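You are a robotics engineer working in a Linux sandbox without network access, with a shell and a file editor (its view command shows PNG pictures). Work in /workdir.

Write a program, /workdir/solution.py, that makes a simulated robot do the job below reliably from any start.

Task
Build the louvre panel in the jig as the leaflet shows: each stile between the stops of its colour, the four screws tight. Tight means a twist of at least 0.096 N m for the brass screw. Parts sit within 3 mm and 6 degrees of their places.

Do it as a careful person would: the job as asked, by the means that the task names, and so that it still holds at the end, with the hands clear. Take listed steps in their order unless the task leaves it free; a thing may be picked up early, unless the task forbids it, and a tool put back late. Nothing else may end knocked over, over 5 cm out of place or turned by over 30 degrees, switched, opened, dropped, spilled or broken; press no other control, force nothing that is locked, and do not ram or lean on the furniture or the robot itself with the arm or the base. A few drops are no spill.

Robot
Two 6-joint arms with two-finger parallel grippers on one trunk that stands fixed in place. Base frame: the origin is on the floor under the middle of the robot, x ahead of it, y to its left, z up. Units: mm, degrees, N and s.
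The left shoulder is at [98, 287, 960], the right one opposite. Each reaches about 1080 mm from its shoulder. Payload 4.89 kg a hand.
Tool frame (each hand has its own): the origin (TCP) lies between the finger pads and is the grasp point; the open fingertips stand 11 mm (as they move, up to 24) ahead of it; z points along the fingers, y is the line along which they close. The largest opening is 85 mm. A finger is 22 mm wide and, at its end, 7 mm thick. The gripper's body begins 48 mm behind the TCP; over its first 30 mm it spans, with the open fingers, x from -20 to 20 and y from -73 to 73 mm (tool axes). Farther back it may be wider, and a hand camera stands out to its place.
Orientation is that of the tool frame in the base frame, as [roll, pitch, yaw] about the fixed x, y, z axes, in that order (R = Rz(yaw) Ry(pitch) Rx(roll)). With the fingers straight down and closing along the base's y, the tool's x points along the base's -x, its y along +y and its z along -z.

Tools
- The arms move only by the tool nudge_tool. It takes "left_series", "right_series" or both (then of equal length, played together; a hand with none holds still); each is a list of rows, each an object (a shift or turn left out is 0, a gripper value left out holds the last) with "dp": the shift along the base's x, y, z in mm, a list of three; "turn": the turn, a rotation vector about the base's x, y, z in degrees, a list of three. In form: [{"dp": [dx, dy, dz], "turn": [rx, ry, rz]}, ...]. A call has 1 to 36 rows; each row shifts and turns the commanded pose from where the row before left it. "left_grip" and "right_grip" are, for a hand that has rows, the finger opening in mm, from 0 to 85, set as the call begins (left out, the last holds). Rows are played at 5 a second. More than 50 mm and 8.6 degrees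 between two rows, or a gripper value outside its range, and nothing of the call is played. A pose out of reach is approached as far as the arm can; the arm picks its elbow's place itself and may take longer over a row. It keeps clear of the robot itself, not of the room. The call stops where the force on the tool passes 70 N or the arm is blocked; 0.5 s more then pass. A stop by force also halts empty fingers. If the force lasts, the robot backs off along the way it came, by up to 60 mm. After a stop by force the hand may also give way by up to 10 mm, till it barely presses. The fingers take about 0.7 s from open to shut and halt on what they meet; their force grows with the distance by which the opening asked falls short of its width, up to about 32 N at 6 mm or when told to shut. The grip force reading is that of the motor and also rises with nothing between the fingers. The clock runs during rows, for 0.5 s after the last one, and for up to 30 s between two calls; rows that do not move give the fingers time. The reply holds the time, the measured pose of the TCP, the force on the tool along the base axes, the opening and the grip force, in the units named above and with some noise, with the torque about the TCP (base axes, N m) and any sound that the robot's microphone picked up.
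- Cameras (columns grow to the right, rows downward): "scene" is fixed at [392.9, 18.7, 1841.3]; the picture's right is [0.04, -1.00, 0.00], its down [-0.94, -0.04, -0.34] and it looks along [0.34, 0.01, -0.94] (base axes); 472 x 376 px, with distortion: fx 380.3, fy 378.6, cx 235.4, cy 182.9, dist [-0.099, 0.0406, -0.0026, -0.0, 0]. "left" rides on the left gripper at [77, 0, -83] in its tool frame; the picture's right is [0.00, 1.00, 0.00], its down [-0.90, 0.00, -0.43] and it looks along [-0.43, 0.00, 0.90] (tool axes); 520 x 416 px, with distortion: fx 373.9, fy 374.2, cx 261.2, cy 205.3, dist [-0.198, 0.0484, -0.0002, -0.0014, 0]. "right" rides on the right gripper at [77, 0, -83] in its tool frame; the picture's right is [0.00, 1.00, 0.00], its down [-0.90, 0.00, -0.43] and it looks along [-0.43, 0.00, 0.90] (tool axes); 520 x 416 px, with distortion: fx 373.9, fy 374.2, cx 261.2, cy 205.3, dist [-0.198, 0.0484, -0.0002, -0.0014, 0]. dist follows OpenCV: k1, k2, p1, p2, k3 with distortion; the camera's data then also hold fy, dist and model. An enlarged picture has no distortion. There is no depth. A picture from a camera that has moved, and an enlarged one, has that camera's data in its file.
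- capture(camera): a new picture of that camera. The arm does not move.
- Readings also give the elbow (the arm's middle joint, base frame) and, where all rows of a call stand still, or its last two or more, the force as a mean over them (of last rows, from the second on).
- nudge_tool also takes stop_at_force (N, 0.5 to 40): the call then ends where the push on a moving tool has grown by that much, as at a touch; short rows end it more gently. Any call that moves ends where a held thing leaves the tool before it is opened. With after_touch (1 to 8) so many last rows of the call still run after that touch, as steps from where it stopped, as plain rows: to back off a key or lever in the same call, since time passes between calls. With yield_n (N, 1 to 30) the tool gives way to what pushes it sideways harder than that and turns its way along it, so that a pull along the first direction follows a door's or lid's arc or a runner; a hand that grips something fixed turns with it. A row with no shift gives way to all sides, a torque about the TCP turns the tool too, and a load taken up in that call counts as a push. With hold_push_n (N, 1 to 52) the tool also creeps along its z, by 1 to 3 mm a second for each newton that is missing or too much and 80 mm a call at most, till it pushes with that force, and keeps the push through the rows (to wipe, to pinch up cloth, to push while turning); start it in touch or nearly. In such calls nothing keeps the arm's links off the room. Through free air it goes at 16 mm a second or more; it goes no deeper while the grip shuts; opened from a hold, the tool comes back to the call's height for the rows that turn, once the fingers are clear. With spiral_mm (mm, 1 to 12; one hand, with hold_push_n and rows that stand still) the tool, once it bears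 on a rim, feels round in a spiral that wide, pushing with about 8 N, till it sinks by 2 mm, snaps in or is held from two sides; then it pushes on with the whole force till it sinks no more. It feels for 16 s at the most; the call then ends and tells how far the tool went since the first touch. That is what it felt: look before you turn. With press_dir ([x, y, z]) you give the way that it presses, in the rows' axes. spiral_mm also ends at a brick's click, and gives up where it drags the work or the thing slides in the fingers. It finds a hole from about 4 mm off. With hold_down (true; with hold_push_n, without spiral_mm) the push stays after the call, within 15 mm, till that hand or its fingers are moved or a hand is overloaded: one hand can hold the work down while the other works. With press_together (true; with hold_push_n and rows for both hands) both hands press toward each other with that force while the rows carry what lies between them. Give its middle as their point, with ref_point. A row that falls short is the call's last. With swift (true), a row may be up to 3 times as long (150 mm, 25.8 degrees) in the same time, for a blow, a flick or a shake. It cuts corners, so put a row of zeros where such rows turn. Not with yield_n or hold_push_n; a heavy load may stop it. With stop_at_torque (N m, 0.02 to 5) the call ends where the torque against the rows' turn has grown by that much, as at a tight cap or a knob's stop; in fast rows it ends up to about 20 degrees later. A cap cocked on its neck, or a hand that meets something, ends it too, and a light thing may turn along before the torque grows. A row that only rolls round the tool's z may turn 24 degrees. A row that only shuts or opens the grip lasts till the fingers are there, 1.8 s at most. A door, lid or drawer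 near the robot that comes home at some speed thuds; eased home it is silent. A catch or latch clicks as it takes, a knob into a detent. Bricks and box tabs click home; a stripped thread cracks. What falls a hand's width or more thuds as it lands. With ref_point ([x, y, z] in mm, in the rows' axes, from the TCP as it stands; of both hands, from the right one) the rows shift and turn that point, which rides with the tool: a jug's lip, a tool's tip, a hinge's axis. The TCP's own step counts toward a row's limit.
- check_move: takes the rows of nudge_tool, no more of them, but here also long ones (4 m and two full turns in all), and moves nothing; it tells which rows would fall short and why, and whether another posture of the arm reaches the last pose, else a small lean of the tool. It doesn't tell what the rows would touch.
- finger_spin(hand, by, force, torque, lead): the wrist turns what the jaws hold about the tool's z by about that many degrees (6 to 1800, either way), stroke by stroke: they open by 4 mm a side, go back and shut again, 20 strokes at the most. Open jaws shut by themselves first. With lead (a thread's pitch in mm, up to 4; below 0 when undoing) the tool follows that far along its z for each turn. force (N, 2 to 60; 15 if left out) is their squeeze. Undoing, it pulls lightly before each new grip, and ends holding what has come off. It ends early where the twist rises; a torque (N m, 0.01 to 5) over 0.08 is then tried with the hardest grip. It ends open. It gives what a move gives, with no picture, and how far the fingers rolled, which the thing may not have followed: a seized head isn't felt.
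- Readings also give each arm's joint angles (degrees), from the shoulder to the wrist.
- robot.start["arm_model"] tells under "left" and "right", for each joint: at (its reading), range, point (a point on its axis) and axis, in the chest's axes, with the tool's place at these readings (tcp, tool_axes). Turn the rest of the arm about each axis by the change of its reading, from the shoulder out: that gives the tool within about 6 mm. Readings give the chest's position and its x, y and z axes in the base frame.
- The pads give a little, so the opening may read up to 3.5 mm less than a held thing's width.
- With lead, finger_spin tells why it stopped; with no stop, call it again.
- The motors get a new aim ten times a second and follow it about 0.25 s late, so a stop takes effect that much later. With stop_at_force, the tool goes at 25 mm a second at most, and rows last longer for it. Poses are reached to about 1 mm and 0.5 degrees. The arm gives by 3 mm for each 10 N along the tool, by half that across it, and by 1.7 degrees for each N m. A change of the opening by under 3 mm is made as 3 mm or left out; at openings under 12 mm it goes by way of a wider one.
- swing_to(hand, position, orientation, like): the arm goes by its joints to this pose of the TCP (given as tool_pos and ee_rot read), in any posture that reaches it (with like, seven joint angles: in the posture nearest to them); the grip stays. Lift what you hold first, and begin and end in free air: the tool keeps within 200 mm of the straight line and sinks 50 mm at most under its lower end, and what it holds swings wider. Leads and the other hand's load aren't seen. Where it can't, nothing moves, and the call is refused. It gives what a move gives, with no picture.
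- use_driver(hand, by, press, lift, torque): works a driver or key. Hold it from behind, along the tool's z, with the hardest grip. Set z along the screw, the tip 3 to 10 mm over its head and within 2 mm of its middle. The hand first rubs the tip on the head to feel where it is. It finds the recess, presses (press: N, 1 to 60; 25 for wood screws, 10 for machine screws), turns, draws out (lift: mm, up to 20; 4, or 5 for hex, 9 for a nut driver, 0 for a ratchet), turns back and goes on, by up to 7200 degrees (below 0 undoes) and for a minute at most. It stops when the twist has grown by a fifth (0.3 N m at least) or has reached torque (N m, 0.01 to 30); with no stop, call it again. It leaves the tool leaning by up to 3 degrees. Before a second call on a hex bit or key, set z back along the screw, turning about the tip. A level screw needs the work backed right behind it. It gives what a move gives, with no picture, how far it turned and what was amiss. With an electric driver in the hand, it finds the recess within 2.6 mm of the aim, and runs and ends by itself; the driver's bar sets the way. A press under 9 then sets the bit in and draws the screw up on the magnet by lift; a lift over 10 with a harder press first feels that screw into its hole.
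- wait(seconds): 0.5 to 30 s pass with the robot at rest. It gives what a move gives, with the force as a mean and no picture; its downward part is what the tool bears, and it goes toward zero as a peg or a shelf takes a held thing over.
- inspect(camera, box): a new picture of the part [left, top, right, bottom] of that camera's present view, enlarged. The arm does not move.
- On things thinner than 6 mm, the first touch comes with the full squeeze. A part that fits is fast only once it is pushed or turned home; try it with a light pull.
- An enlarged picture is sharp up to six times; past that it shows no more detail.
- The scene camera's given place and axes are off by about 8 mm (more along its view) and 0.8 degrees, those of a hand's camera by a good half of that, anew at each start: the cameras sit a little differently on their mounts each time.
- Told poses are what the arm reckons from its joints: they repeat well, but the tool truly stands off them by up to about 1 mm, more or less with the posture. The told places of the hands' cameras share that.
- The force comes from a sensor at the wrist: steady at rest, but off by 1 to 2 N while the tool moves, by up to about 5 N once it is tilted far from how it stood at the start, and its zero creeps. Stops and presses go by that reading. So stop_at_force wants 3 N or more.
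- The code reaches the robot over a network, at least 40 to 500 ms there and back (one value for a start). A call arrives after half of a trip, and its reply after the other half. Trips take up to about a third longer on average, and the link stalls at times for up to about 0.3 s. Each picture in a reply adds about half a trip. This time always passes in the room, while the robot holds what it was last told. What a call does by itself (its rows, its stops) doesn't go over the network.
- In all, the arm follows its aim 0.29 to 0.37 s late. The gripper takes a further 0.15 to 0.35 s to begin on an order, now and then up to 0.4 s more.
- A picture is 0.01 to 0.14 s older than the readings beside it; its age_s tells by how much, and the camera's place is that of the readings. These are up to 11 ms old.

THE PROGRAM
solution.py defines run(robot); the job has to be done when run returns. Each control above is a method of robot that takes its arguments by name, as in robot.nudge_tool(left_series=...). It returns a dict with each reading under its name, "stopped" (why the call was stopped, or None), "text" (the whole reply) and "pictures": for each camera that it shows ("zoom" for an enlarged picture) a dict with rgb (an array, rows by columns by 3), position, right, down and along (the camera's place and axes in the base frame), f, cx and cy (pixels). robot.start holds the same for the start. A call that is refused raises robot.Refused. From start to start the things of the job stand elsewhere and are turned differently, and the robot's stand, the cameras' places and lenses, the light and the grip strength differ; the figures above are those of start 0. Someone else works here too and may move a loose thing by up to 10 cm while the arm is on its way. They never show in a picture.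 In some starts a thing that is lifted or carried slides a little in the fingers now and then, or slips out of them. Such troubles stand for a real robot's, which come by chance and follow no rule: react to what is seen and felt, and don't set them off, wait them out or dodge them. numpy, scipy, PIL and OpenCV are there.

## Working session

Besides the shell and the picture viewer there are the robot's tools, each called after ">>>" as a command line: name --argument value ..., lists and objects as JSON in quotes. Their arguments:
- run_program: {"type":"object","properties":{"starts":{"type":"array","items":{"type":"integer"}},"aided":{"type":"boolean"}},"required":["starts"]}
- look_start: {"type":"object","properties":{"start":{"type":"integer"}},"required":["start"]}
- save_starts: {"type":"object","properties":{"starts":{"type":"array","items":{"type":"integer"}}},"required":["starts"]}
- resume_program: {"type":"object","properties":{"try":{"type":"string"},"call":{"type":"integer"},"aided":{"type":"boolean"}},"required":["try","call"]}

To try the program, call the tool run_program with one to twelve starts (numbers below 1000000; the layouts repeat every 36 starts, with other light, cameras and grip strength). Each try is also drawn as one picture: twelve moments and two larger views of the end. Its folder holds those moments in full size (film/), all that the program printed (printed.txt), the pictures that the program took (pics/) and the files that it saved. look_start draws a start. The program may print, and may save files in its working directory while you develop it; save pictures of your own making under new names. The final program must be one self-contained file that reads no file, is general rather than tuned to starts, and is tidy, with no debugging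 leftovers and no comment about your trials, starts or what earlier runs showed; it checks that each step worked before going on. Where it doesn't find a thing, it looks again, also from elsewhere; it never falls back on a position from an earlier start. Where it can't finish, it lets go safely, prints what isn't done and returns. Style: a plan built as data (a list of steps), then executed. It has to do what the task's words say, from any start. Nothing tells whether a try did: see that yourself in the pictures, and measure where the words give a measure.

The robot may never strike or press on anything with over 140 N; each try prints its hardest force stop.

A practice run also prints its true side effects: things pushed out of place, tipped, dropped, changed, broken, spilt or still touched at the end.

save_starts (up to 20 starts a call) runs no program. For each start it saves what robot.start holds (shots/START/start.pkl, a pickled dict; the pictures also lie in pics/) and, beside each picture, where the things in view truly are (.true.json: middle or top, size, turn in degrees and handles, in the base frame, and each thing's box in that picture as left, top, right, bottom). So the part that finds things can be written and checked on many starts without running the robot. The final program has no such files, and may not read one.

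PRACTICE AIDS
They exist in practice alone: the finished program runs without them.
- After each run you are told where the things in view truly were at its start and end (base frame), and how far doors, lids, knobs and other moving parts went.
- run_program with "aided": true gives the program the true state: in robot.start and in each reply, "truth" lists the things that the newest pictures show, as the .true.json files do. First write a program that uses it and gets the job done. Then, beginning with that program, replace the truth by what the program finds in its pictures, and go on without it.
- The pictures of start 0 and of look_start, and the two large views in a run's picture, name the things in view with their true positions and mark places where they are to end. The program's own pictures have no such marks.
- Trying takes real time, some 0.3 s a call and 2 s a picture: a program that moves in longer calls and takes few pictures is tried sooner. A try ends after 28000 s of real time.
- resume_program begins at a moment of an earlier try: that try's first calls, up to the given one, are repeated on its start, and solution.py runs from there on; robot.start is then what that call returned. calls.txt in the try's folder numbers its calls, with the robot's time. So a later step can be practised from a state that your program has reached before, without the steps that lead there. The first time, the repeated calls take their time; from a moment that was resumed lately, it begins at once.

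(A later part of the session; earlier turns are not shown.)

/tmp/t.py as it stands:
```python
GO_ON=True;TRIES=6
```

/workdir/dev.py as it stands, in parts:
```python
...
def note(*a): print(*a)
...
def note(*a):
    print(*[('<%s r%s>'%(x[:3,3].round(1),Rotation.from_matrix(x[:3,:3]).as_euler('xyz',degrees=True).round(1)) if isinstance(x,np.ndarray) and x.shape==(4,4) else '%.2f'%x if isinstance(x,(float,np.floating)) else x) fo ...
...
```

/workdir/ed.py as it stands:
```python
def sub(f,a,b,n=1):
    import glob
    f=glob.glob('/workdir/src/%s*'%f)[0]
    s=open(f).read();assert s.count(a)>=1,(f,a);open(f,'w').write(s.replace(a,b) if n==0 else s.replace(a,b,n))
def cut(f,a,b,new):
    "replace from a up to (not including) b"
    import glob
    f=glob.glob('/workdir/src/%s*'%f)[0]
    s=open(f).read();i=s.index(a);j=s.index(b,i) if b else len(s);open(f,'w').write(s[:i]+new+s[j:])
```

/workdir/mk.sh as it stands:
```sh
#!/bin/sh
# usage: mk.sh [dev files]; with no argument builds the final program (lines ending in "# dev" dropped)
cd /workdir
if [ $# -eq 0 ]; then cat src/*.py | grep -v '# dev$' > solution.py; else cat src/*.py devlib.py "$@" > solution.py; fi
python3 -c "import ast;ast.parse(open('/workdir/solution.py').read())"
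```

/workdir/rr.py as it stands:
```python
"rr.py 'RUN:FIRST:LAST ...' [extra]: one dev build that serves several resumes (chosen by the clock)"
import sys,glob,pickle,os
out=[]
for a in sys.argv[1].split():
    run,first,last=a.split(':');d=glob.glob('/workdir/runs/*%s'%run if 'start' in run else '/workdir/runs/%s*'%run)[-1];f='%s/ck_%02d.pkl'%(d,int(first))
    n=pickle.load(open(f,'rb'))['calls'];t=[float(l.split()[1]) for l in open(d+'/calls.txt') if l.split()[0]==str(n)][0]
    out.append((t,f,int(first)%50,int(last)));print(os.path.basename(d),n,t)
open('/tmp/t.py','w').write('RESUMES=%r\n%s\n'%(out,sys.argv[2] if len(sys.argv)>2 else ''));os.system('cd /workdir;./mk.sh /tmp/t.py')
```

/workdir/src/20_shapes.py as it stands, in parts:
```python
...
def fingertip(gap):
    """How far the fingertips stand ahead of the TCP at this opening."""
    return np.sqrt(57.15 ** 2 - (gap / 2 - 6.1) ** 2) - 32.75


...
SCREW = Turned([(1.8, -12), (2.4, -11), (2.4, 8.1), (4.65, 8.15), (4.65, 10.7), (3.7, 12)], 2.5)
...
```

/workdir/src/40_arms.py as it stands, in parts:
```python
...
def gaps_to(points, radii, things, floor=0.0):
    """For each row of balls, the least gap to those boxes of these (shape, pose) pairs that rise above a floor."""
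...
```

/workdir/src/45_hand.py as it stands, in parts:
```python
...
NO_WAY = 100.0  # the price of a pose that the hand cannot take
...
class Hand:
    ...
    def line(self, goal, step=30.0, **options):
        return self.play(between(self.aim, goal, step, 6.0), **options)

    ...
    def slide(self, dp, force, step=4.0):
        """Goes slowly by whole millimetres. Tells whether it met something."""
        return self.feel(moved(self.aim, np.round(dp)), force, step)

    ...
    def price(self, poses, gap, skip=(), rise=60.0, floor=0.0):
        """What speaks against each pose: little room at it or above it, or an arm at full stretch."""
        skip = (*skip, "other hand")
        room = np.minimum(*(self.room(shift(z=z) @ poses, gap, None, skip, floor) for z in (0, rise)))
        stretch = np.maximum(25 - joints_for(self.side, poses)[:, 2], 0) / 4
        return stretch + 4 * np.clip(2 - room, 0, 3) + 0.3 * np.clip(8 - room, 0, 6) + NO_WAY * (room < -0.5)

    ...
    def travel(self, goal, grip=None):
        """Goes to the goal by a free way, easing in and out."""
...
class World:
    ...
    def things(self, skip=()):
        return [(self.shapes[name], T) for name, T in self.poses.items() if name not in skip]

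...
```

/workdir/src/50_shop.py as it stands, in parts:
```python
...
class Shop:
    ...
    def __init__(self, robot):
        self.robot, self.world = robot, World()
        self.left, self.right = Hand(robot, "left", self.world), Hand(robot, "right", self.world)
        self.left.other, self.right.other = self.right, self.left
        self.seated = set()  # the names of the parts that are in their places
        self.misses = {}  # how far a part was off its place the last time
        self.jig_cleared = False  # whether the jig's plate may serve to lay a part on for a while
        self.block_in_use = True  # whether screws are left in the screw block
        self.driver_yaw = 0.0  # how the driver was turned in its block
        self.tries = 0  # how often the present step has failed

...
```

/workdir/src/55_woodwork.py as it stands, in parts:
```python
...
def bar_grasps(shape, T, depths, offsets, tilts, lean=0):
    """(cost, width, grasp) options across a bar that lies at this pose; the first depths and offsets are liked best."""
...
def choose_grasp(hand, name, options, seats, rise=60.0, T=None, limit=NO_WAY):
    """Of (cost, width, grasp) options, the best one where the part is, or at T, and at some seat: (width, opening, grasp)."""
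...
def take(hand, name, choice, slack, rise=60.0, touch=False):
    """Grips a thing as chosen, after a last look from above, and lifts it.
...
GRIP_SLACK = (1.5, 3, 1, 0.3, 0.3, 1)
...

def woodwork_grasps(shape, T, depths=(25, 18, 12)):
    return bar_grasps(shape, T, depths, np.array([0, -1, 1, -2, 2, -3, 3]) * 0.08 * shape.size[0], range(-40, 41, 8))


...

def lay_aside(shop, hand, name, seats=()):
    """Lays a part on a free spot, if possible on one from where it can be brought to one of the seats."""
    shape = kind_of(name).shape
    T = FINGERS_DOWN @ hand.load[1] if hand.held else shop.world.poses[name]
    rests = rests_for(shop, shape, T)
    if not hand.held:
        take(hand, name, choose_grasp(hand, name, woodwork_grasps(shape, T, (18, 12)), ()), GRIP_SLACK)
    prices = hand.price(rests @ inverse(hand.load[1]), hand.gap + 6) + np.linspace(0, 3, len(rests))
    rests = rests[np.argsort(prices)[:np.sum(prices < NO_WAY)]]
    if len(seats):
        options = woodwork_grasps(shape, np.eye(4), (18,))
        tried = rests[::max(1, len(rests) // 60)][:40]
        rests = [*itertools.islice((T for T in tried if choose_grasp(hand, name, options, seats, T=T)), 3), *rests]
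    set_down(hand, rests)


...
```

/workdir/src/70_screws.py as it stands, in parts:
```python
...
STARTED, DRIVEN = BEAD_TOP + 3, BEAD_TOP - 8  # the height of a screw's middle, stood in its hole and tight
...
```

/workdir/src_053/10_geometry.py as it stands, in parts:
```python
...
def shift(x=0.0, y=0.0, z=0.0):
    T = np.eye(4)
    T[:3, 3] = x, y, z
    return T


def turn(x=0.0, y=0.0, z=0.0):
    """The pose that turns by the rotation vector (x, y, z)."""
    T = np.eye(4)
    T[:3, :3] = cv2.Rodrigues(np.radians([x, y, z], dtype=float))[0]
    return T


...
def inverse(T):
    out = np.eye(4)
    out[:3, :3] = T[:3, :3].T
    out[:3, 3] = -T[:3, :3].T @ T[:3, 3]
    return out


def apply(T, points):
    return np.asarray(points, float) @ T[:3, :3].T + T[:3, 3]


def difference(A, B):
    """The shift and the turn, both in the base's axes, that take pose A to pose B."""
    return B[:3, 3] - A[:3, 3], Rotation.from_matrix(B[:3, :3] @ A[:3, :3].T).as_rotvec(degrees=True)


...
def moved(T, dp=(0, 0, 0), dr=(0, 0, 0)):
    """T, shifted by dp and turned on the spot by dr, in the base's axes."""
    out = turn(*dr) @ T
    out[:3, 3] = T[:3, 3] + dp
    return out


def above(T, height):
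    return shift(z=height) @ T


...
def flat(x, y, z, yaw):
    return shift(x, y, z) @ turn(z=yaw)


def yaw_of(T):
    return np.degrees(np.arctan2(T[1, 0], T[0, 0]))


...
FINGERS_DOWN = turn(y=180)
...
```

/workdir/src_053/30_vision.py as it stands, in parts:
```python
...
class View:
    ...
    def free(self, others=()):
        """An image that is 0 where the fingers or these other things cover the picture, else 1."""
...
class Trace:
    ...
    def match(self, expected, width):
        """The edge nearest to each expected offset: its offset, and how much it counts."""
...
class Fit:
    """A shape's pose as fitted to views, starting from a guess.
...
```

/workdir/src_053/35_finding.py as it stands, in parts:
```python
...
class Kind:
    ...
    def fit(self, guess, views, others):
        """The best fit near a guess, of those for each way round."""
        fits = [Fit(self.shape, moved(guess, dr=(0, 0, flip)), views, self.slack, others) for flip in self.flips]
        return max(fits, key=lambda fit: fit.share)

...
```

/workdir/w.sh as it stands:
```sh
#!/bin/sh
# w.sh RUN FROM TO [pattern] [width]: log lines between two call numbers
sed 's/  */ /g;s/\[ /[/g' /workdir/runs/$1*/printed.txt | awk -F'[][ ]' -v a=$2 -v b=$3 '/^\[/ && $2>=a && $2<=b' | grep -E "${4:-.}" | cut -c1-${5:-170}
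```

```bash
cd /workdir && cat src/80_driver.py; ./w.sh 057_start203 812 895 '' 190 | grep -v '^\s*$'
```

```text
# ---------------------------------------------------------------- the electric driver
# It runs while it is pushed onto a screw, until its clutch clicks. The left hand holds it at a slant, to reach the far screws.

AIM_OFFSETS = [(0, 0, 0), (0, 0, 0), (1, 0, 0), (-1, 0, 0), (0, 1, 0), (0, -1, 0)]  # try by try
BLOCK_SLACK = (3, 3, 0, 0, 0, 2)


def driver_seats(shop, name):
    """The driver's poses with its tip on a screw's head."""
    head = apply(shop.world.poses[name], (0, 0, 12))
    return facing(head, head[2] + BIT, range(0, 360, 15))


def pick_driver(shop):
    hand, world = shop.left, shop.world
    if shop.tries or not {"driver", "tool block"} <= set(world.poses):
        shop.survey_supplies()
    if not {"driver", "tool block"} <= set(world.poses):
        raise Trouble("the electric driver and its block are not to be seen")
    T = world.poses["driver"]
    view = hand.look_at(apply(T, (0, 0, -30)), 200, heading("left", T[:3, 3]), 35)
    keep("pre driver", view, T=T)  # dev
    if not world.refit("driver", [view], (4, 4, 0.5, 0.5, 0.5, 4)):
        raise Trouble("the electric driver is not where it was")
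    world.refit("tool block", [view], BLOCK_SLACK)
    shop.driver_yaw = yaw_of(T)
    options = [(abs(lean - 46) / 4 + flip % 180 / 45, 42.0, turn(z=flip) @ shift(z=-24) @ turn(y=-lean) @ FINGERS_DOWN)
               for flip in range(0, 360, 90) for lean in (42, 46, 50, 54)]
    seats = [above(seat, 2) for seat in driver_seats(shop, SCREWS[0])]
    take(hand, "driver", choose_grasp(hand, "driver", options, seats, 50.0), (2, 2, 0.3, 0.3, 0.3, 2), 50.0)
    hand.line(above(hand.aim, 36), 12)


def check_driver(shop):
    """The left camera sees the driver's body but not its tip, so as a rule only a large slide is taken from its view."""
    hand = shop.left
    load, across = hand.load, np.abs(hand.load[1][1, :2])  # the driver is held fast along this direction, and free to swing about it
    check_load(hand, hand.look(), (*(4 - 3 * across), 6, *(1 + 7 * across), 1))
    x, y, z = apply(inverse(load[1]) @ hand.load[1], (0, 0, -BIT))
    if np.hypot(x, y) < 12 and abs(z + BIT) < 3.5 and shop.tries % 3 < 2:
        hand.load = load


def find_tip(views, guess):
    """The fit of the bit's end. Its edges mirror what is behind them, so it also has to stand out from what lies either side."""
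    def contrast(view, T):
        across = unit(np.cross(T[:3, 2], T[:3, 3] - view.pose[:3, 3]))
        spots = apply(T, [(0, 0, z) for z in range(6, 61, 2)])[:, None] + np.outer([-4.6, -1.6, 0, 1.6, 4.6], across)
        colours = view.sample(view.project(spots))
        return np.sqrt(np.linalg.norm(colours[:, 1:4, None] - colours[:, None, ::4], axis=3).min(2)).mean()

    fits = [Fit(TIP, guess @ shift(x, y), views, (4, 4, 3, 1, 1, 0)) for x, y in itertools.product(range(-14, 15, 7), repeat=2)]
    return max(fits, key=lambda fit: fit.share * np.prod([contrast(view, fit.pose) for view in views]) / (30 + distance(guess, fit.pose)[0]))


def sight_screw(shop, name):
    """The way from the bit's tip to the screw's head, as the right camera sees the two from two sides.

    This also shows how far the driver has swung in the fingers."""
    left, world = shop.left, shop.world
    screw, guess = world.poses[name], left.pose @ left.load[1] @ shift(z=-BIT)
    views = [shop.right.look_at(apply(screw, (0, 0, 22)), 200, yaw, 50, (0, -15, 15)) for yaw in (25, 95)]
    [keep("sight", view, T=guess @ shift(z=BIT), screw=screw) for view in views]  # dev
    tip = find_tip(views, guess)
    head = Fit(SCREW, screw, views, (2.5, 2.5, 2.5, 1, 1, 0), world.things(skip=(name,)))
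    note("sight", tip.share, (inverse(guess) @ tip.pose)[:3, 3], tip.spread, head.share, difference(screw, head.pose)[0])  # dev
    if min(tip.share, head.share) < 0.5:
        raise Trouble("the bit and the screw are not to be seen")
    thought, seen = apply(inverse(left.pose), [guess[:3, 3], tip.pose[:3, 3] + difference(head.pose, screw)[0]])
    left.load = DRIVER, moved(np.eye(4), dr=np.degrees(np.cross(unit(thought), unit(seen)))) @ left.load[1]
    return apply(head.pose, (0, 0, 12)) - tip.pose[:3, 3]


def aim_driver(shop, name):
    """Brings the bit over a screw and sights it. Tells the hand's pose that sets the tip on the screw's head."""
    hand, seats = shop.left, driver_seats(shop, name)
    seat = seats[best_seat(hand, [above(seat, 2) for seat in seats], 20.0)]
    hand.travel(above(seat, 22) @ inverse(hand.load[1]))
    check_driver(shop)
    hand.settle(above(seat, 16) @ inverse(hand.load[1]))
    return moved(hand.pose, sight_screw(shop, name))


def hold_bead(shop, name):
    """Sets the right hand's shut fingertips on the bead, beside a screw and the driver."""
    hand = shop.right
    x, y, _ = apply(inverse(hand.jig), shop.world.poses[name][:3, 3])
    options = [(abs(apart - 60) / 10 + abs(lean - 40) / 8 + abs(yaw - 90) / 15,
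                hand.jig @ flat(90 * np.sign(x), y - apart, 44, yaw) @ turn(z=flip) @ grasp_pose(0, 0, 0, tilt, 0))
               for apart in (50, 80) if y - apart > -128 for lean in (24, 32, 40, 50, 60) for yaw in range(30, 121, 15)
               for flip, tilt in ((0, lean), (180, -lean))]
    costs, poses = (np.array(part) for part in zip(*options))
    room = hand.room(shift(z=25) @ poses, 0.0)
    costs += hand.price(shift(z=6) @ poses, 0.0, rise=20.0) + np.maximum(22 - room, 0) + NO_WAY * (room < 8)
    note("hold", costs.min(), room[costs.argmin()], poses[costs.argmin()])  # dev
    if costs.min() < NO_WAY:
        hand.travel(above(poses[costs.argmin()], 20), 0.0)
        if not hand.slide((0, 0, -16), 5.0):
            hand.slide((0, 0, -9), 4.0, 1.0)
        hand.line(above(hand.aim, -1))
        note("holding", hand.force, np.r_[difference(poses[costs.argmin()], hand.pose)])  # dev


def withdraw(shop, name, idle):
    """Draws the bit out. It clings to the screw, so the twist is taken off it and the other hand holds the work down."""
    hand = shop.left
    try:
        hold_bead(shop, name)
    finally:
        hand.rest()
        for _ in range(3):
            twist = hand.torque[2] - idle
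            note("twist", twist, hand.force, hand.torque, hand.pose)  # dev
            if abs(twist) < 0.08:
                break
            hand.play([moved(hand.aim, dr=(0, 0, np.round(9 * twist) / 2))] * 2)
        hand.line(above(hand.aim, 14), 2)
        hand.line(above(hand.aim, 18), 9)
        hand.aim = hand.pose
        note("out", hand.force, hand.pose, hand.reply["right_ft_force"])  # dev
    shop.right.line(above(shop.right.aim, 20), 10)
    shop.park(shop.right)


def tighten(shop, name):
    hand, world = shop.left, shop.world
    shop.park(shop.right)
    if hand.held != "driver":
        pick_driver(shop)
    goal = moved(aim_driver(shop, name), AIM_OFFSETS[shop.tries % len(AIM_OFFSETS)])
    hand.line(above(goal, 6), 6)
    hand.settle(above(goal, 6))
    hand.slide((0, 0, -10), 4.0, 1.0)
    idle, height, clicked = hand.torque[2], np.inf, False
    while height - hand.pose[2, 3] > 0.5 and not clicked and abs(hand.torque[2] - idle) < 0.3:
        height = hand.pose[2, 3]
        hand.play([hand.aim] * 15, hold_push_n=10, press_dir=[0, 0, -1])
        clicked = "click" in str(hand.reply.get("heard"))
        note("drive", hand.force, hand.torque - (0, 0, idle), np.r_[difference(goal, hand.pose)], hand.gap)  # dev
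    tight = clicked or abs(hand.torque[2] - idle) > 0.15
    sunk = apply(hand.pose @ hand.load[1], (0, 0, -BIT))[2] - 10
    world.poses[name][2, 3] = np.clip(sunk, DRIVEN, STARTED)
    note("SUNK", name, tight, sunk)  # dev
    withdraw(shop, name, idle)
    if not tight or sunk > DRIVEN + 3:
        raise Trouble("the screw has not been driven home")


def put_driver_back(shop):
    hand, world = shop.left, shop.world
    if hand.held != "driver":
        return
    if shop.tries:
        spot = apply(world.poses["tool block"], (0, 0, 70))
        if not world.refit("tool block", [hand.look_at(spot, 280, heading("left", spot), 45)], BLOCK_SLACK):
            raise Trouble("the tool block is not where it was")
    if shop.tries % 2:
        aim_driver(shop, SCREWS[-1])
    shop.park(shop.right)
    home = flat(*apply(world.poses["tool block"], (HOLDER, 0, 6.5 + BIT)), shop.driver_yaw)
    hand.travel(above(home, 85) @ inverse(hand.load[1]))
    check_driver(shop)
    for dx, dy in WIDE_SEARCH:
        goal = home @ shift(3 * dx, 3 * dy) @ inverse(hand.load[1])
        hand.settle(above(goal, 72))
        hand.slide((0, 0, -18), 5.0, 1.0)
        for _ in range(4):  # once in the socket, the bit may rub
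            if 3 < hand.pose[2, 3] - goal[2, 3] < 60:
                hand.slide((0, 0, goal[2, 3] + 1 - hand.pose[2, 3]), 10.0, 2.0)
        short = hand.pose[2, 3] - goal[2, 3]
        note("BACK", dx, dy, hand.force, hand.torque, np.r_[difference(goal, hand.pose)])  # dev
        if short < 6:
            return leave(hand, 70.0)
        hand.line(above(hand.aim, 72 - short), 10)
    raise Trouble("the driver does not go into its place")
[816 1483] sight 0.55 [8.51 0.93 0.2 ] [0.38 0.46 0.74 0.69 0.59 0. ] 0.90 [-0.99 0.12 -0.09]
[819 1490] drive [-1.49 1.04 4.33] [0.02 -0.03 -0.01] [-0.49 0.49 -3.65 0.11 0.05 0.07] 42.00
[820 1494] SOUND click
[820 1494] drive [-1.11 1.39 5.17] [-0.1 -0.05 0.44] [-0.29 0.49 -8.05 -0.06 0.04 0.83] 42.00
[820 1494] SUNK screw 4 True 792.88
[820 1494] hold 1.49 22.12 <[687.9 8.9 821.5] r[180. 40. -90.]>
[825 1504] holding [-0.7 -0.9 6.3] [0.22 0.44 -0.11 0.1 0.08 0.43]
[826 1505] twist 0.16 [-0.39 0.23 -2.1 ] [-0.12 -0.27 0.16] <[675.7 72.8 999.1] r[179.7 42.9 151.4]>
[827 1506] twist 0.08 [-0.3 0.1 -2.2] [-0.11 -0.25 0.08] <[675.7 72.9 999.1] r[179.7 42.9 151.6]>
[828 1508] twist 0.06 [-0.7 0.2 -2.3] [-0.11 -0.3 0.06] <[675.6 72.8 999.1] r[179.7 42.9 152.1]>
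[830 1511] out [-0.3 0.3 -5.2] <[675.8 72.8 1030.9] r[179.7 42.9 152.1]> [-0.7, -0.7, 6.8]
[833 1516] TROUBLE tighten screw 4 the screw has not been driven home None None
[839 1522] load 42.00 0.90 0.70 [-2.33 1.41 -5.2 -0.28 -0.27 0.13]
[848 1537] sight 0.82 [0.75 -0.69 1.34] [0.25 0.33 0.75 0.51 0.4 0. ] 0.32 [-1.09 1.61 2.06]
[849 1537] TROUBLE tighten screw 4 the bit and the screw are not to be seen None None
[855 1547] load 42.00 0.91 0.71 [0.03 0.09 -0.01 -0.04 -0.02 0.16]
[864 1562] sight 0.75 [-0.04 -1.01 1.48] [0.25 0.32 0.78 0.53 0.42 0. ] 0.32 [-2.34 -0.75 -1.85]
[865 1562] TROUBLE tighten screw 4 the bit and the screw are not to be seen None None
[871 1571] load 42.00 0.91 0.77 [-0.02 0.04 -0. 0. -0.02 0.13]
[880 1585] sight 0.85 [0.27 -0.97 1.31] [0.24 0.31 0.56 0.52 0.4 0. ] 0.72 [-0.39 -2.27 -2.35]
[883 1594] SOUND click
[883 1594] drive [-0.25 0.93 6.61] [0.02 -0.21 0.38] [-0.18 0.48 -3.65 0.17 -0.32 0.76] 42.00
[883 1594] SUNK screw 4 True 787.59
[883 1594] hold 2.49 25.37 <[687.9 -21.1 821.5] r[180. 40. -90.]>
[888 1602] holding [-0.7 -1.2 5.9] [-0.4 -0.46 -0.01 -0.2 -0.15 0.04]
[889 1603] twist 0.22 [-0.5 0.06 -5.5 ] [-0.13 -0.23 0.25] <[685.7 67.1 999.2] r[179.7 39.9 151.2]>
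[890 1604] twist 0.00 [-0.2 0.3 -5.5] [-0.05 -0.19 0.03] <[685.9 67. 998.9] r[179.7 39.8 151.6]>
[892 1608] out [-0.3 0.1 -5.8] <[685.4 66.9 1030.9] r[179.8 39.9 152.1]> [-0.6, -1.0, 6.8]
[895 1614] DONE 22 tighten screw 4 tries 3 cpu 69.63
```

```bash
cd /workdir && python3 - <<'E'
import glob,re
rows=[]
for f in glob.glob('runs/05[3-7]_*/printed.txt')+glob.glob('runs/048_*/printed.txt'):
    for l in open(f):
        m=re.match(r'\[(\d+) \d+\] sight (\S+) (\[.*?\]) (\[.*?\]) (\S+) (\[.*?\])',l)
        if m: rows.append((float(m[2]),float(m[5]),f.split('/')[1],m[1],m[3],m[6]))
print(len(rows))
for r in sorted(rows,key=lambda r:r[1])[:10]: print(r)
print()
for r in sorted([r for r in rows if r[2]>'054'],key=lambda r:r[0])[:8]: print(r)
E
./w.sh 057_start203 800 816 '' 190 | grep -v '^\s*$'; ./w.sh 057_start204 715 745 '' 190 | grep -v '^\s*$'; ./w.sh 057_start206 640 830 '' 150 | grep -v '^\s*$'
```

```text
134
(0.82, 0.32, '057_start203', '848', '[ 0.75 -0.69  1.34]', '[-1.09  1.61  2.06]')
(0.75, 0.32, '057_start203', '864', '[-0.04 -1.01  1.48]', '[-2.34 -0.75 -1.85]')
(0.77, 0.64, '048_start111', '812', '[  -3.06   -1.59 -219.56]', '[ 1.3  -0.93  0.41]')
(0.67, 0.65, '053_start149', '903', '[   0.03   -0.36 -219.75]', '[ 0.35  1.1  -0.85]')
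(0.63, 0.67, '053_start157', '769', '[  -0.53   -3.55 -220.22]', '[-0.77 -0.35 -0.39]')
(0.82, 0.67, '055_start153', '765', '[ 0.65 -0.02  0.98]', '[2.06 0.79 0.15]')
(0.74, 0.67, '054_start151', '892', '[-1.46 -0.18  0.69]', '[-0.79 -0.2   0.39]')
(0.67, 0.69, '057_start203', '762', '[ 0.14 -0.41  0.35]', '[ 0.63 -0.12  0.34]')
(0.71, 0.69, '048_start133', '751', '[   0.22    0.47 -219.6 ]', '[0.94 0.29 0.2 ]')
(0.67, 0.7, '053_start157', '797', '[  -1.44   -4.35 -222.15]', '[-0.66  0.25 -0.92]')

(0.55, 0.86, '057_start215', '854', '[-0.48  0.18  1.24]', '[-0.73  0.43 -0.07]')
(0.55, 0.9, '057_start203', '816', '[8.51 0.93 0.2 ]', '[-0.99  0.12 -0.09]')
(0.58, 0.88, '057_start204', '757', '[-0.09 -0.03 -0.48]', '[-0.87  0.55 -0.26]')
(0.59, 0.75, '057_start206', '849', '[ 0.37  0.54 -0.6 ]', '[ 0.98 -0.25 -0.63]')
(0.6, 0.85, '055_start153', '738', '[ 0.31  0.76 -0.2 ]', '[ 0.65 -0.55 -0.01]')
(0.61, 0.75, '057_start206', '911', '[0.82 0.69 1.21]', '[ 0.9  -0.65  0.24]')
(0.64, 0.77, '057_start203', '731', '[-0.86 -0.19  0.27]', '[ 0.11 -0.49  0.38]')
(0.65, 0.85, '057_start203', '789', '[-0.27 -0.62 -0.09]', '[-0.54  0.05  0.36]')
[800 1455] twist 0.11 [-0.1 -0.2 -5.3] [-0.1 -0.26 0.12] <[683.1 -70.3 993.5] r[-179.9 43.2 143.9]>
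[801 1456] twist 0.01 [0.2 -0.1 -2.9] [-0.08 -0.18 0.02] <[683.1 -70.4 993.5] r[-180. 43.2 144.4]>
[803 1459] out [-0.2 -0.1 -5.7] <[683.1 -70.3 1025.6] r[-180. 43.2 144.4]> [-1.5, -1.4, 6.5]
[806 1466] DONE 21 tighten screw 3 tries 0 cpu 58.33
[809 1469] load 42.00 0.98 0.98 [-1.38 0.59 0.47 0.18 -0.02 -0.29]
[816 1483] sight 0.55 [8.51 0.93 0.2 ] [0.38 0.46 0.74 0.69 0.59 0. ] 0.90 [-0.99 0.12 -0.09]
[715 1508] refit driver 0.97 0.88 <[890.8 481.9 965.8] r[0.2 0.1 6.4]> [-0.44 0.65 0.06 -0.1 0.04 -0.16]
[715 1508] refit tool block 0.64 0.53 <[849. 477.8 740. ] r[0. -0. 6.5]> [-0.12 0.28 0. 0. -0. 0.03]
[715 1508] grasp driver 2.00 42.00 52.00 <[0. 0. -24.] r[180. 46. -90.]>
[719 1516] refit driver 0.72 0.26 <[889.9 482. 966.1] r[0.2 -0.2 5.8]> [-0.93 0.11 0.24 -0.01 -0.27 -0.64]
[720 1516] TROUBLE tighten screw 1 the driver does not show where it was None None
[732 1536] found driver <[891.1 481.2 966. ] r[-0.2 -0.1 -173.3]>
[732 1536] tool block 0.86 <[849.2 477.5 740. ] r[0. -0. 6.4]>
[732 1536] found comb <[764.1 257.2 740. ] r[0. 0. 94.2]>
[732 1536] found screw block <[926. 295.8 740. ] r[-0. 0. 102.3]>
[735 1544] refit driver 0.95 0.80 <[891.3 481.8 966. ] r[-0.2 -0.1 -173.7]> [0.2 0.5 0.03 -0.04 0.05 -0.34]
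[735 1544] refit tool block 0.72 0.64 <[849.6 477.8 740. ] r[0. -0. 6.4]> [0.41 0.29 0. 0. 0. -0.02]
[735 1544] grasp driver 18.00 42.00 52.00 <[0. 0. -24.] r[180. 46. 90.]>
[739 1552] refit driver 0.96 0.85 <[889.8 482.3 966.6] r[-0.2 0.1 -173.5]> [-1.45 0.5 0.64 0.03 -0.29 0.17]
[744 1562] gripped 42.00 [-0.57 -1.35 1.37] [-0.26 -0.33 0.67 -0.14 -0.29 -0.12]
[642 1143] hole 0.92 0.32 [0.23 0.01 0. ]
[645 1147] refit screw block 0.94 0.84 <[879.1 261.6 740. ] r[-0. 0. 94.8]> [-0.06 -0.59 0. 0. -0. -0. ]
[645 1147] standing [0.38 0.58 0.26 0.5 ]
[648 1150] loose [1.67 872. 339. 767. ] [1.6 883. 239. 767. ] [1.25 873. 341. 758. ] [1.14 882. 240. 759. ]
[651 1155] lying [1.21 869. 337. 759. ] [0.54 861. 343. 767. ]
[654 1159] lying [1.65 892. 237. 758. ] [1.13 877. 237. 758. ] [1.05 889. 238. 767. ]
[657 1163] loose [2.15 872. 337. 767. ] [1.8 880. 243. 758. ] [1.42 880. 242. 767. ] [1.05 874. 334. 758. ]
[660 1168] loose [2.13 876. 237. 758. ] [1.91 887. 238. 767. ] [1.86 894. 238. 758. ] [1.52 869. 235. 767. ]
[663 1172] loose [1.72 877. 335. 767. ] [1.49 882. 334. 758. ] [1.48 867. 339. 758. ] [1.4 674. 286. 774. ]
[666 1178] loose
[669 1182] loose [0.83 843. 37. 800. ] [0.01 860. 42. 792. ] [0. 690. 105. 755.] [0. 691. 100. 764.]
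[672 1186] loose [2.39 668. -149. 755. ] [1.43 597. -415. 743. ] [1.39 599. -410. 752. ] [1.33 596. -401. 744. ]
[675 1191] lying [1.26 675. -115. 799. ] [0.86 669. -114. 808. ] [0.84 666. -163. 800. ]
[676 1191] TROUBLE stand screw 3 in its hole no screw is to be seen None None
[682 1199] STANDS screw 3 0.27 0.00 [-0.8 -0.58 0.01] 0.26
[682 1199] hole 0.92 0.31 [-0.05 0.03 -0. ]
[691 1211] found driver <[796.6 438.2 966.6] r[-0.4 -0.1 161.2]>
[691 1211] tool block 0.79 <[757.8 453.7 740. ] r[0. 0. -19.8]>
[691 1211] found comb <[726.2 236.4 740. ] r[-0. -0. 88.4]>
[691 1211] found screw block <[878.7 262.1 740. ] r[-0. 0. 94.8]>
[694 1219] refit screw block 0.94 0.83 <[879.2 261.7 740. ] r[-0. 0. 94.8]> [0.42 -0.37 0. 0. -0. -0.03]
[694 1219] standing [0.36 0.55 0.19 0.56]
[697 1222] loose [1.87 872. 339. 767. ] [1.55 881. 238. 767. ] [1.45 874. 340. 759. ] [1.14 877. 236. 758. ]
[700 1225] lying [1.47 883. 336. 758. ] [0.52 885. 337. 767. ]
[703 1229] loose [1.46 872. 332. 767. ] [1.28 874. 334. 758. ]
[706 1233] loose [1.79 876. 338. 767. ] [1.79 884. 236. 767. ] [1.59 882. 339. 758. ] [1.23 890. 234. 758. ]
[709 1237] lying [1.5 891. 236. 758. ] [1.08 883. 234. 767. ]
[712 1243] loose [1.42 787. 222. 766. ] [1.21 670. 289. 765. ] [1.17 776. 253. 766. ] [1.14 671. 319. 765. ]
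[715 1248] loose
[718 1252] loose [1.18 854. 73. 791. ] [0.98 846. 79. 800. ] [0.02 875. 87. 755. ] [0. 872. 85. 764.]
[721 1257] loose [1.23 854. -168. 792. ] [0.8 849. -159. 800. ] [0.07 880. -183. 764. ] [0.03 887. -185. 755. ]
[722 1257] TROUBLE stand screw 3 in its hole no screw is to be seen None None
[728 1265] STANDS screw 3 0.19 0.00 [0.07 0.27 -0.02] 0.08
[728 1265] hole 1.00 0.27 [0.11 0.07 -0. ]
[737 1277] found driver <[796.7 438.2 966.5] r[-0.4 0.1 160. ]>
[737 1277] tool block 0.87 <[757.6 453.8 740. ] r[0. 0. -19.7]>
[737 1277] found comb <[726. 236.5 740. ] r[-0. -0. 88.4]>
[737 1277] found screw block <[879. 262. 740.] r[-0. 0. 94.8]>
[740 1286] refit screw block 0.96 0.90 <[878.9 262.5 740. ] r[-0. 0. 94.8]> [-0.11 0.41 0. 0. -0. -0.03]
[740 1286] standing [0.18 0.66 0.21 0.74]
[740 1286] grasp screw 3 2.28 9.00 19.00 <[-2.4 -1.1 29.9] r[180. 16. -155.]>
[744 1292] refit screw 3 0.76 0.69 <[881.6 237.4 756. ] r[0.1 0. -12.5]> [0.31 0.04 -0. 0.06 0.02 0. ]
[747 1297] gripped 9.00 [0.49 -0.32 0.49] [0.32 -0.73 -0.23 -0.2 0.16 -0.19]
[753 1306] load 9.00 0.87 0.73 [2.85 -1.28 -1.25 -7.08 -15.02 0.18]
[753 1306] hole 1.00 0.31 [0.14 -0.45 0. ]
[756 1312] screw down 0 0 [0.4 0.1 1.4] [-0.46 0.48 6.36 -0.14 -0.06 0.27]
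[759 1314] load 9.00 0.95 0.84 [-2.53 1.53 1.68 8.79 14.31 -0.51]
[759 1314] hole 0.00 0.65 [-1. 1. 0.]
[763 1321] screw down -1 0 [0.2 -2.8 0.1] [0.16 -0.4 -0.96 -0.25 -0. -0.24]
[767 1325] STANDS screw 3 0.55 0.97 [-0.33 0.62 -0.26] 0.15
[768 1327] DONE 17 stand screw 3 in its hole tries 2 cpu 62.21
[771 1331] hole 0.92 0.29 [0.6 -0.13 -0. ]
[774 1335] refit screw block 0.89 0.48 <[879.2 261.5 740. ] r[-0. 0. 94.8]> [0.32 -0.96 0. 0. -0. 0.01]
[774 1335] standing [0.22 0.23 0.27 0.77]
[774 1335] grasp screw 4 4.29 9.00 19.00 <[-0.7 2.5 29.9] r[180. 16. 105.]>
[778 1345] refit screw 4 0.55 0.41 <[872.3 336.9 756. ] r[0. -0. -5.8]> [-0.66 0.02 0. -0. -0.04 0. ]
[779 1345] TROUBLE stand screw 4 in its hole the screw 4 does not show where it was None None
[786 1356] STANDS screw 4 0.43 0.00 [1.64 1.3 0.06] 0.63
[786 1356] hole 0.92 0.29 [0.37 -0.02 -0. ]
[795 1368] found driver <[796.7 438.4 966.4] r[-0.2 0.1 160.5]>
[795 1368] tool block 0.80 <[757.8 453.5 740. ] r[0. 0. -19.7]>
[795 1368] found comb <[726.3 236.4 740. ] r[-0. 0. 88.4]>
[795 1368] found screw block <[878.8 262.1 740. ] r[-0. 0. 94.8]>
[798 1377] refit screw block 0.91 0.62 <[879.2 262.4 740. ] r[-0. 0. 94.8]> [0.35 0.35 0. 0. -0. -0.05]
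[798 1377] standing [0.33 0.38 0.42 0.63]
[798 1377] grasp screw 4 13.36 9.00 19.00 <[-4.3 -5.1 29. ] r[-180. 28. -130.]>
[802 1384] refit screw 4 0.78 0.76 <[873.2 337.7 756. ] r[-0. 0. -5.8]> [0.29 0.71 -0. -0.03 0.03 0. ]
[807 1390] gripped 9.00 [0.22 -0.57 -0.17] [0.14 0.63 -0.26 -0.17 -0.08 0.64]
[813 1399] load 9.00 1.00 1.00 [0.03 -0.04 0.03 -0.72 -0.52 0. ]
[813 1399] hole 1.00 0.33 [0.15 -0.51 0. ]
[817 1406] screw down 0 0 [0.8 -1.3 1.3] [0.29 -0.26 -0.45 -0.25 0.19 0.06]
[821 1410] STANDS screw 4 0.79 0.99 [-0.16 -0.12 -0.18] 0.49
[822 1412] DONE 18 stand screw 4 in its hole tries 1 cpu 70.73
[825 1417] refit driver 0.93 0.62 <[796.6 438.3 966.1] r[-0.4 0.1 160.1]> [-0.1 -0.11 -0.3 0.14 -0.03 -0.44]
[825 1417] refit tool block 0.95 0.95 <[757.6 453.2 740. ] r[0. 0. -19.5]> [-0.18 -0.34 0. 0. -0. 0.2 ]
[825 1417] grasp driver 2.00 42.00 52.00 <[0. 0. -24.] r[180. 46. 90.]>
[829 1424] refit driver 0.96 0.85 <[796.5 438.7 966.4] r[-0.3 0.2 160.6]> [-0.11 0.48 0.28 -0.06 -0.1 0.49]
```

```bash
cd /workdir && python3 - <<'E'
from ed import *
sub('55','''def woodwork_grasps(shape, T, depths=(25, 18, 12)):
    return bar_grasps(shape, T, depths, np.array([0, -1, 1, -2, 2, -3, 3]) * 0.08 * shape.size[0], range(-40, 41, 8))
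''','''def woodwork_grasps(shape, T, depths=(25, 18, 12), reach=3):
    offsets = np.array(sorted(range(-reach, reach + 1), key=abs)) * 0.08 * shape.size[0]
    return bar_grasps(shape, T, depths, offsets, range(-40, 41, 8))
''')
sub('55','''def lay_aside(shop, hand, name, seats=()):''','''def push_along(hand, name):
    """With the shut fingertips, pushes a bar that lies close beside something along its length, so that an end comes free."""
    world, options = hand.world, []
    shape, T = world.shapes[name], world.poses[name]
    skin = apply(T, shape.skin)
    bottom = skin[:, 2].min()
    for way in (T[:3, 0] * (1, 1, 0), T[:3, 0] * (-1, -1, 0)):
        room = gaps_to((skin + 55 * way)[None], np.zeros(len(skin)), world.things(skip=(name,)), bottom + 2)[0]
        x, y, _ = T[:3, 3] - (shape.size[0] / 2 + 25) * way
        for lean, spin in itertools.product(range(-30, 31, 10), range(0, 360, 90)):
            start = flat(x, y, bottom + 3 + abs(lean) / 5, yaw_of(T)) @ turn(y=lean) @ turn(z=spin) @ FINGERS_DOWN @ shift(z=-fingertip(0))
            prices = hand.price(np.array([shift(*far * way) @ start for far in (0, 25, 50, 70)]), 0.0, (name,))
            overhangs = apply(inverse(hand.jig), T[:3, 3] + 55 * way)[0] < -130
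            options.append((prices.max() + abs(lean) / 8 + 3 * max(-room, 0) + NO_WAY * overhangs, start, way))
    cost, start, way = min(options, key=lambda option: option[0])
    note("PUSH", cost, start, way)  # dev
    if cost < NO_WAY:
        hand.travel(above(start, 60), 0.0)
        if not hand.slide((0, 0, -60), 4.0):
            hand.slide(70 * way, 8.0)
        hand.line(moved(hand.aim, (0, 0, 60) - 10 * way), 15)


def lay_aside(shop, hand, name, seats=()):''')
sub('55','''        take(hand, name, choose_grasp(hand, name, woodwork_grasps(shape, T, (18, 12)), ()), GRIP_SLACK)
''','''        choice = choose_grasp(hand, name, woodwork_grasps(shape, T, (18, 12), 5), ())
        if choice is None:
            push_along(hand, name)
        take(hand, name, choice, GRIP_SLACK)
''')
sub('80','''    shop.driver_yaw = yaw_of(T)
''','''    shop.driver_yaw = yaw_of(T) + (yaw_of(world.poses["tool block"]) - yaw_of(T) + 45) % 90 - 45
''')
sub('50','''# how the driver was turned in its block''','''# how the driver is turned when it stands square in its block''')
sub('80','''    head = Fit(SCREW, screw, views, (2.5, 2.5, 2.5, 1, 1, 0), world.things(skip=(name,)))
''','''    guesses = [screw, *(above(screw, z - screw[2, 3]) for z in np.linspace(DRIVEN, STARTED, 4) if shop.tries)]
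    head = max((Fit(SCREW, T, views, (2.5, 2.5, 2.5, 1, 1, 0), world.things(skip=(name,))) for T in guesses), key=lambda fit: fit.score)
''')
sub('80','''    thought, seen = apply(inverse(left.pose), [guess[:3, 3], tip.pose[:3, 3] + difference(head.pose, screw)[0]])
''','''    if abs(head.pose[2, 3] - screw[2, 3]) > 2:
        screw[2, 3] = np.clip(head.pose[2, 3], DRIVEN, STARTED)
    thought, seen = apply(inverse(left.pose), [guess[:3, 3], tip.pose[:3, 3] + difference(head.pose, screw)[0]])
''')
E
grep -n "def yaw_of" -A3 src/10_geometry.py; grep -n "def upright" -A12 src/*.py; ./w.sh 057_start180 60 115 '' 170 | grep -v '^\s*$'; cat z.sh; cat _z.py | head -60
```

```text
67:def yaw_of(T):
68-    return np.degrees(np.arctan2(T[1, 0], T[0, 0]))
69-
70-
src/10_geometry.py:79:def upright(T):
src/10_geometry.py-80-    """The turn about a bar's length that brings the face that is now uppermost to its top."""
src/10_geometry.py-81-    return max((turn(x=roll) for roll in (0, 90, 180, 270)), key=lambda R: (T @ R)[2, 2])
src/10_geometry.py-82-
src/10_geometry.py-83-
src/10_geometry.py-84-def spread_out(poses, points):
src/10_geometry.py-85-    """The same points, as each of these poses places them."""
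src/10_geometry.py-86-    return np.einsum("nij,mj->nmi", poses[:, :3, :3], points) + poses[:, None, :3, 3]
src/10_geometry.py-87-
src/10_geometry.py-88-
src/10_geometry.py-89-FINGERS_DOWN = turn(y=180)
src/10_geometry.py-90-HALF_TURNS = [np.eye(4), turn(z=180), turn(x=180), turn(y=180)]
[68 113] found red stile <[795.5 -177.6 758.9] r[0.1 -0.1 -0.7]>
[68 113] found blue stile <[807.3 -232.6 758.9] r[0.2 0. 0.1]>
[68 113] found rail 1 <[729.3 -519.2 758.1] r[0.2 0. 170.5]>
[68 113] found rail 2 <[849. -434.8 758.7] r[-0.1 -0. 5.9]>
[68 113] found bead 1 <[757.3 -304.3 755.6] r[-0. 0.1 0.4]>
[68 113] found bead 2 <[757.7 -366.1 755.3] r[-0. 0. 0.4]>
[69 120] DONE 2 clear the jig tries 0 cpu 13.54
[72 124] refit red stile 0.88 0.79 <[795.5 -177.3 758.6] r[0.2 -0. -0.7]> [0.02 0.28 -0.24 0.16 0.07 -0.01]
[72 124] grasp red stile 0.19 30.00 40.00 <[-0. 0. 16.7] r[180. 0. 180.]>
[76 132] refit red stile 1.00 1.00 <[795.7 -177.7 758.7] r[-0. -0. -0.7]> [0.13 -0.4 0.67 -0.01 -0.04 -0. ]
[78 136] gripped 40.90 [0.7 0.3 1.2] [0.22 0.4 23.5 0. 0.1 0.16]
[81 139] TROUBLE lay the red stile the fingers did not close on the red stile None None
[93 156] found red stile <[858.3 -194.7 758.8] r[0.1 0. -0.9]>
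[93 156] found blue stile <[807.2 -232.8 758.8] r[0.3 0. 0.1]>
[93 156] found rail 1 <[729.4 -519.1 757.5] r[0.2 0. 170.4]>
[93 156] found rail 2 <[848.7 -434.8 758.2] r[-0. 0. 5.9]>
[93 156] found bead 1 <[756.7 -304.1 754.7] r[-0.1 -0.1 0.4]>
[93 156] found bead 2 <[757.1 -366.2 754. ] r[0. -0.4 0.5]>
[96 165] refit red stile 0.84 0.79 <[858.3 -194.6 758.5] r[0.2 0. -0.9]> [-0.05 0.11 -0.24 0.1 0.02 -0.02]
[96 165] grasp red stile 100.00
[96 165] grasp red stile 100.00
[97 165] TROUBLE lay the red stile there is no way to grip the red stile None None
[109 182] found red stile <[858.1 -195. 759.3] r[0. 0. -0.9]>
[109 182] found blue stile <[807.1 -233. 759.1] r[0.1 -0. 0.1]>
[109 182] found rail 1 <[729.1 -518.8 758.2] r[-0. -0. 170.4]>
[109 182] found rail 2 <[848.8 -434.8 758.7] r[-0.1 -0. 5.9]>
[109 182] found bead 1 <[757. -304.3 755. ] r[0. -0. 0.4]>
[109 182] found bead 2 <[757.5 -366.4 754.7] r[-0.2 0.1 0.4]>
[112 191] refit red stile 0.82 0.75 <[858.2 -194.7 758.8] r[0.1 0. -0.9]> [0.08 0.39 -0.49 0.13 0.04 0. ]
[112 191] grasp red stile 100.00
[112 191] grasp red stile 100.00
[113 191] TROUBLE lay the red stile there is no way to grip the red stile None None
#!/bin/sh
# python from stdin with sv2.py (replay/check/world/pmap over the survey runs)
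cd /workdir; (echo "exec(open('/workdir/sv2.py').read())"; cat) > /workdir/_z.py; OMP_NUM_THREADS=1 OPENBLAS_NUM_THREADS=1 python3 _z.py
exec(open('/workdir/sv2.py').read())
LY=pickle.load(open('/workdir/lying.pkl','rb'))
def sim(d):
    quiet();out=[]
    for T in LY[d[-2:]]:
        shop=built(d);hand=shop.left;W=shop.world;log=[T[:2,3].round().tolist(),round(np.degrees(np.arctan2(T[1,2],T[0,2])))]
        hand.look=lambda:None;W.refit=lambda *a:True;hand.rest=lambda *a:None;hand.force=np.zeros(3)
        def grip(o):
            hand.gap=9 if o==0 else o
        hand.grip=grip
        global note
        note=lambda *a:log.append((round(a[2],1),*a[3:5])) if a[0]=='grasp' and a[2] not in(14,100) else None
        try:
            look_down_at(shop,T[:3,3],170)
            place=apply(hand.jig,(-95,70,44));seats=facing(place,STARTED,range(-45,46,15))
            options = [((60 - tilt) / 4, *lying_grasp(0, -tilt)[1:]) for tilt in (60, 56, 52, 48)]
            for k in range(5):
                W.put('screw 4',SCREW,T)
                c=choose_grasp(hand,'screw 4',options,seats,30.)
                if c: take(hand,'screw 4',c,0,30.,True);log.append('TAKEN');hand.travel(above(seats[3],21)@inverse(hand.load[1]));break
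                p=lay_handy(shop,'screw 4');T=W.lost['screw 4'].copy();T[2,3]=Relief(W.on_bench(),p,10)(p)+3.4;look_down_at(shop,p,170)
                log.append((apply(inverse(hand.jig),p)[:2].round().astype(int).tolist(),round(np.degrees(np.arctan2(T[1,2],T[0,2])))))
        except Trouble as t: log.append(str(t))
        out.append(log)
    return d[-2:],out
for r in pmap(sim,[d for d in surveys() if len(LY.get(d[-2:],()))]):
    for o in r[1]: print(r[0],*[str(x).replace('np.float64','') for x in o])
```

```bash
cd /workdir && python3 rr.py "057_start180:3:5 057_start209:17:19" "TRIES=6"
```

```text
057_start180 69 119.5
057_start209 645 1151.0
```

>>> resume_program --try "057_start180" --call 69 --aided true

```text
start 180: the program ran to its end; ended at 337 s after 110 calls; force stops 0; side effects: none; picture: runs/058_start180/film.png
truly, at the start (base frame, mm): red-tipped stile middle [796.0, -178.0, 758.0], turned -1.0 degrees; louvre rail middle [849.0, -435.0, 758.0], turned -84.0 degrees; cover bead middle [757.0, -305.0, 754.0], turned 0.0 degrees; blue-tipped stile middle [808.0, -233.0, 758.0], turned -180.0 degrees; louvre rail middle [729.0, -519.0, 758.0], turned 80.0 degrees; cover bead middle [758.0, -367.0, 754.0], turned 0.0 degrees; louvre slat middle [724.0, 445.0, 767.0], turned -90.0 degrees; louvre slat middle [725.0, 413.0, 767.0], turned -90.0 degrees; louvre slat middle [726.0, 381.0, 767.0], turned -90.0 degrees; louvre slat middle [727.0, 349.0, 767.0], turned -90.0 degrees; louvre slat middle [728.0, 317.0, 767.0], turned -90.0 degrees; louvre slat middle [729.0, 285.0, 767.0], turned -90.0 degrees; brass screw middle [849.0, 411.0, 743.0], turned -167.0 degrees; brass screw middle [909.0, 381.0, 756.0],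 turned -91.0 degrees; brass screw middle [908.0, 331.0, 756.0], turned -91.0 degrees; brass screw middle [907.0, 281.0, 756.0], turned -91.0 degrees
truly, at the end (base frame, mm): red-tipped stile middle [688.0, 50.0, 770.0], turned -90.0 degrees; louvre rail middle [849.0, -435.0, 758.0], turned -84.0 degrees; cover bead middle [757.0, -305.0, 754.0], turned 0.0 degrees; blue-tipped stile middle [868.0, 50.0, 770.0], turned -90.0 degrees; louvre rail middle [729.0, -519.0, 758.0], turned 80.0 degrees; cover bead middle [758.0, -367.0, 754.0], turned 0.0 degrees; louvre slat middle [724.0, 445.0, 767.0], turned -90.0 degrees; louvre slat middle [725.0, 413.0, 767.0], turned -90.0 degrees; louvre slat middle [726.0, 381.0, 767.0], turned -90.0 degrees; louvre slat middle [727.0, 349.0, 767.0], turned -90.0 degrees; louvre slat middle [728.0, 317.0, 767.0], turned -90.0 degrees; louvre slat middle [729.0, 285.0, 767.0], turned -90.0 degrees; brass screw middle [849.0, 411.0, 743.0], turned -167.0 degrees; brass screw middle [909.0, 381.0, 756.0], turned -91.0 degrees; brass screw middle [908.0, 331.0, 756.0], turned -91.0 degrees; brass screw middle [907.0, 281.0, 756.0], turned -91.0 degrees
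```

>>> resume_program --try "057_start209" --call 645 --aided true

```text
start 209: the program ran to its end; ended at 1261 s after 69 calls; force stops 0; side effects: none; picture: runs/059_start209/film.png
truly, at the start (base frame, mm): red-tipped stile middle [763.0, -267.0, 758.0], turned -176.0 degrees; louvre rail middle [713.0, -529.0, 758.0], turned 95.0 degrees; cover bead middle [757.0, -399.0, 754.0], turned -2.0 degrees; blue-tipped stile middle [791.0, -336.0, 758.0], turned 2.0 degrees; louvre rail middle [800.0, -626.0, 758.0], turned 119.0 degrees; cover bead middle [754.0, -461.0, 754.0], turned -2.0 degrees; louvre slat middle [713.0, 326.0, 767.0], turned 0.0 degrees; louvre slat middle [715.0, 294.0, 767.0], turned 0.0 degrees; louvre slat middle [716.0, 262.0, 767.0], turned 0.0 degrees; louvre slat middle [718.0, 230.0, 767.0], turned 0.0 degrees; louvre slat middle [719.0, 198.0, 767.0], turned 0.0 degrees; louvre slat middle [720.0, 166.0, 767.0], turned 0.0 degrees; brass screw middle [894.0, 282.0, 743.0], turned 15.0 degrees; brass screw middle [954.0, 287.0, 756.0], turned -88.0 degrees; brass screw middle [955.0, 237.0, 756.0], turned -88.0 degrees; brass screw middle [957.0, 187.0, 756.0], turned -88.0 degrees
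truly, at the end (base frame, mm): red-tipped stile middle [688.0, -51.0, 770.0], turned -90.0 degrees; louvre rail middle [778.0, 70.0, 770.0], turned 90.0 degrees; cover bead middle [868.0, -50.0, 792.0], turned 90.0 degrees; blue-tipped stile middle [868.0, -50.0, 770.0], turned -90.0 degrees; louvre rail middle [779.0, -170.0, 770.0], turned 90.0 degrees; cover bead middle [689.0, -51.0, 792.0], turned -90.0 degrees; louvre slat middle [778.0, -66.0, 771.0], turned -90.0 degrees; louvre slat middle [778.0, -130.0, 771.0], turned -90.0 degrees; louvre slat middle [778.0, -2.0, 771.0], turned -90.0 degrees; louvre slat middle [778.0, 30.0, 771.0], turned -90.0 degrees; louvre slat middle [779.0, -98.0, 771.0], turned -90.0 degrees; louvre slat middle [779.0, -34.0, 771.0], turned -90.0 degrees; brass screw middle [683.0, 19.0, 799.0], turned 177.0 degrees; brass screw middle [683.0, -121.0, 799.0], turned -166.0 degrees; brass screw middle [873.0, 20.0, 799.0], turned -148.0 degrees; brass screw middle [873.0, -120.0, 799.0], turned -122.0 degrees
```

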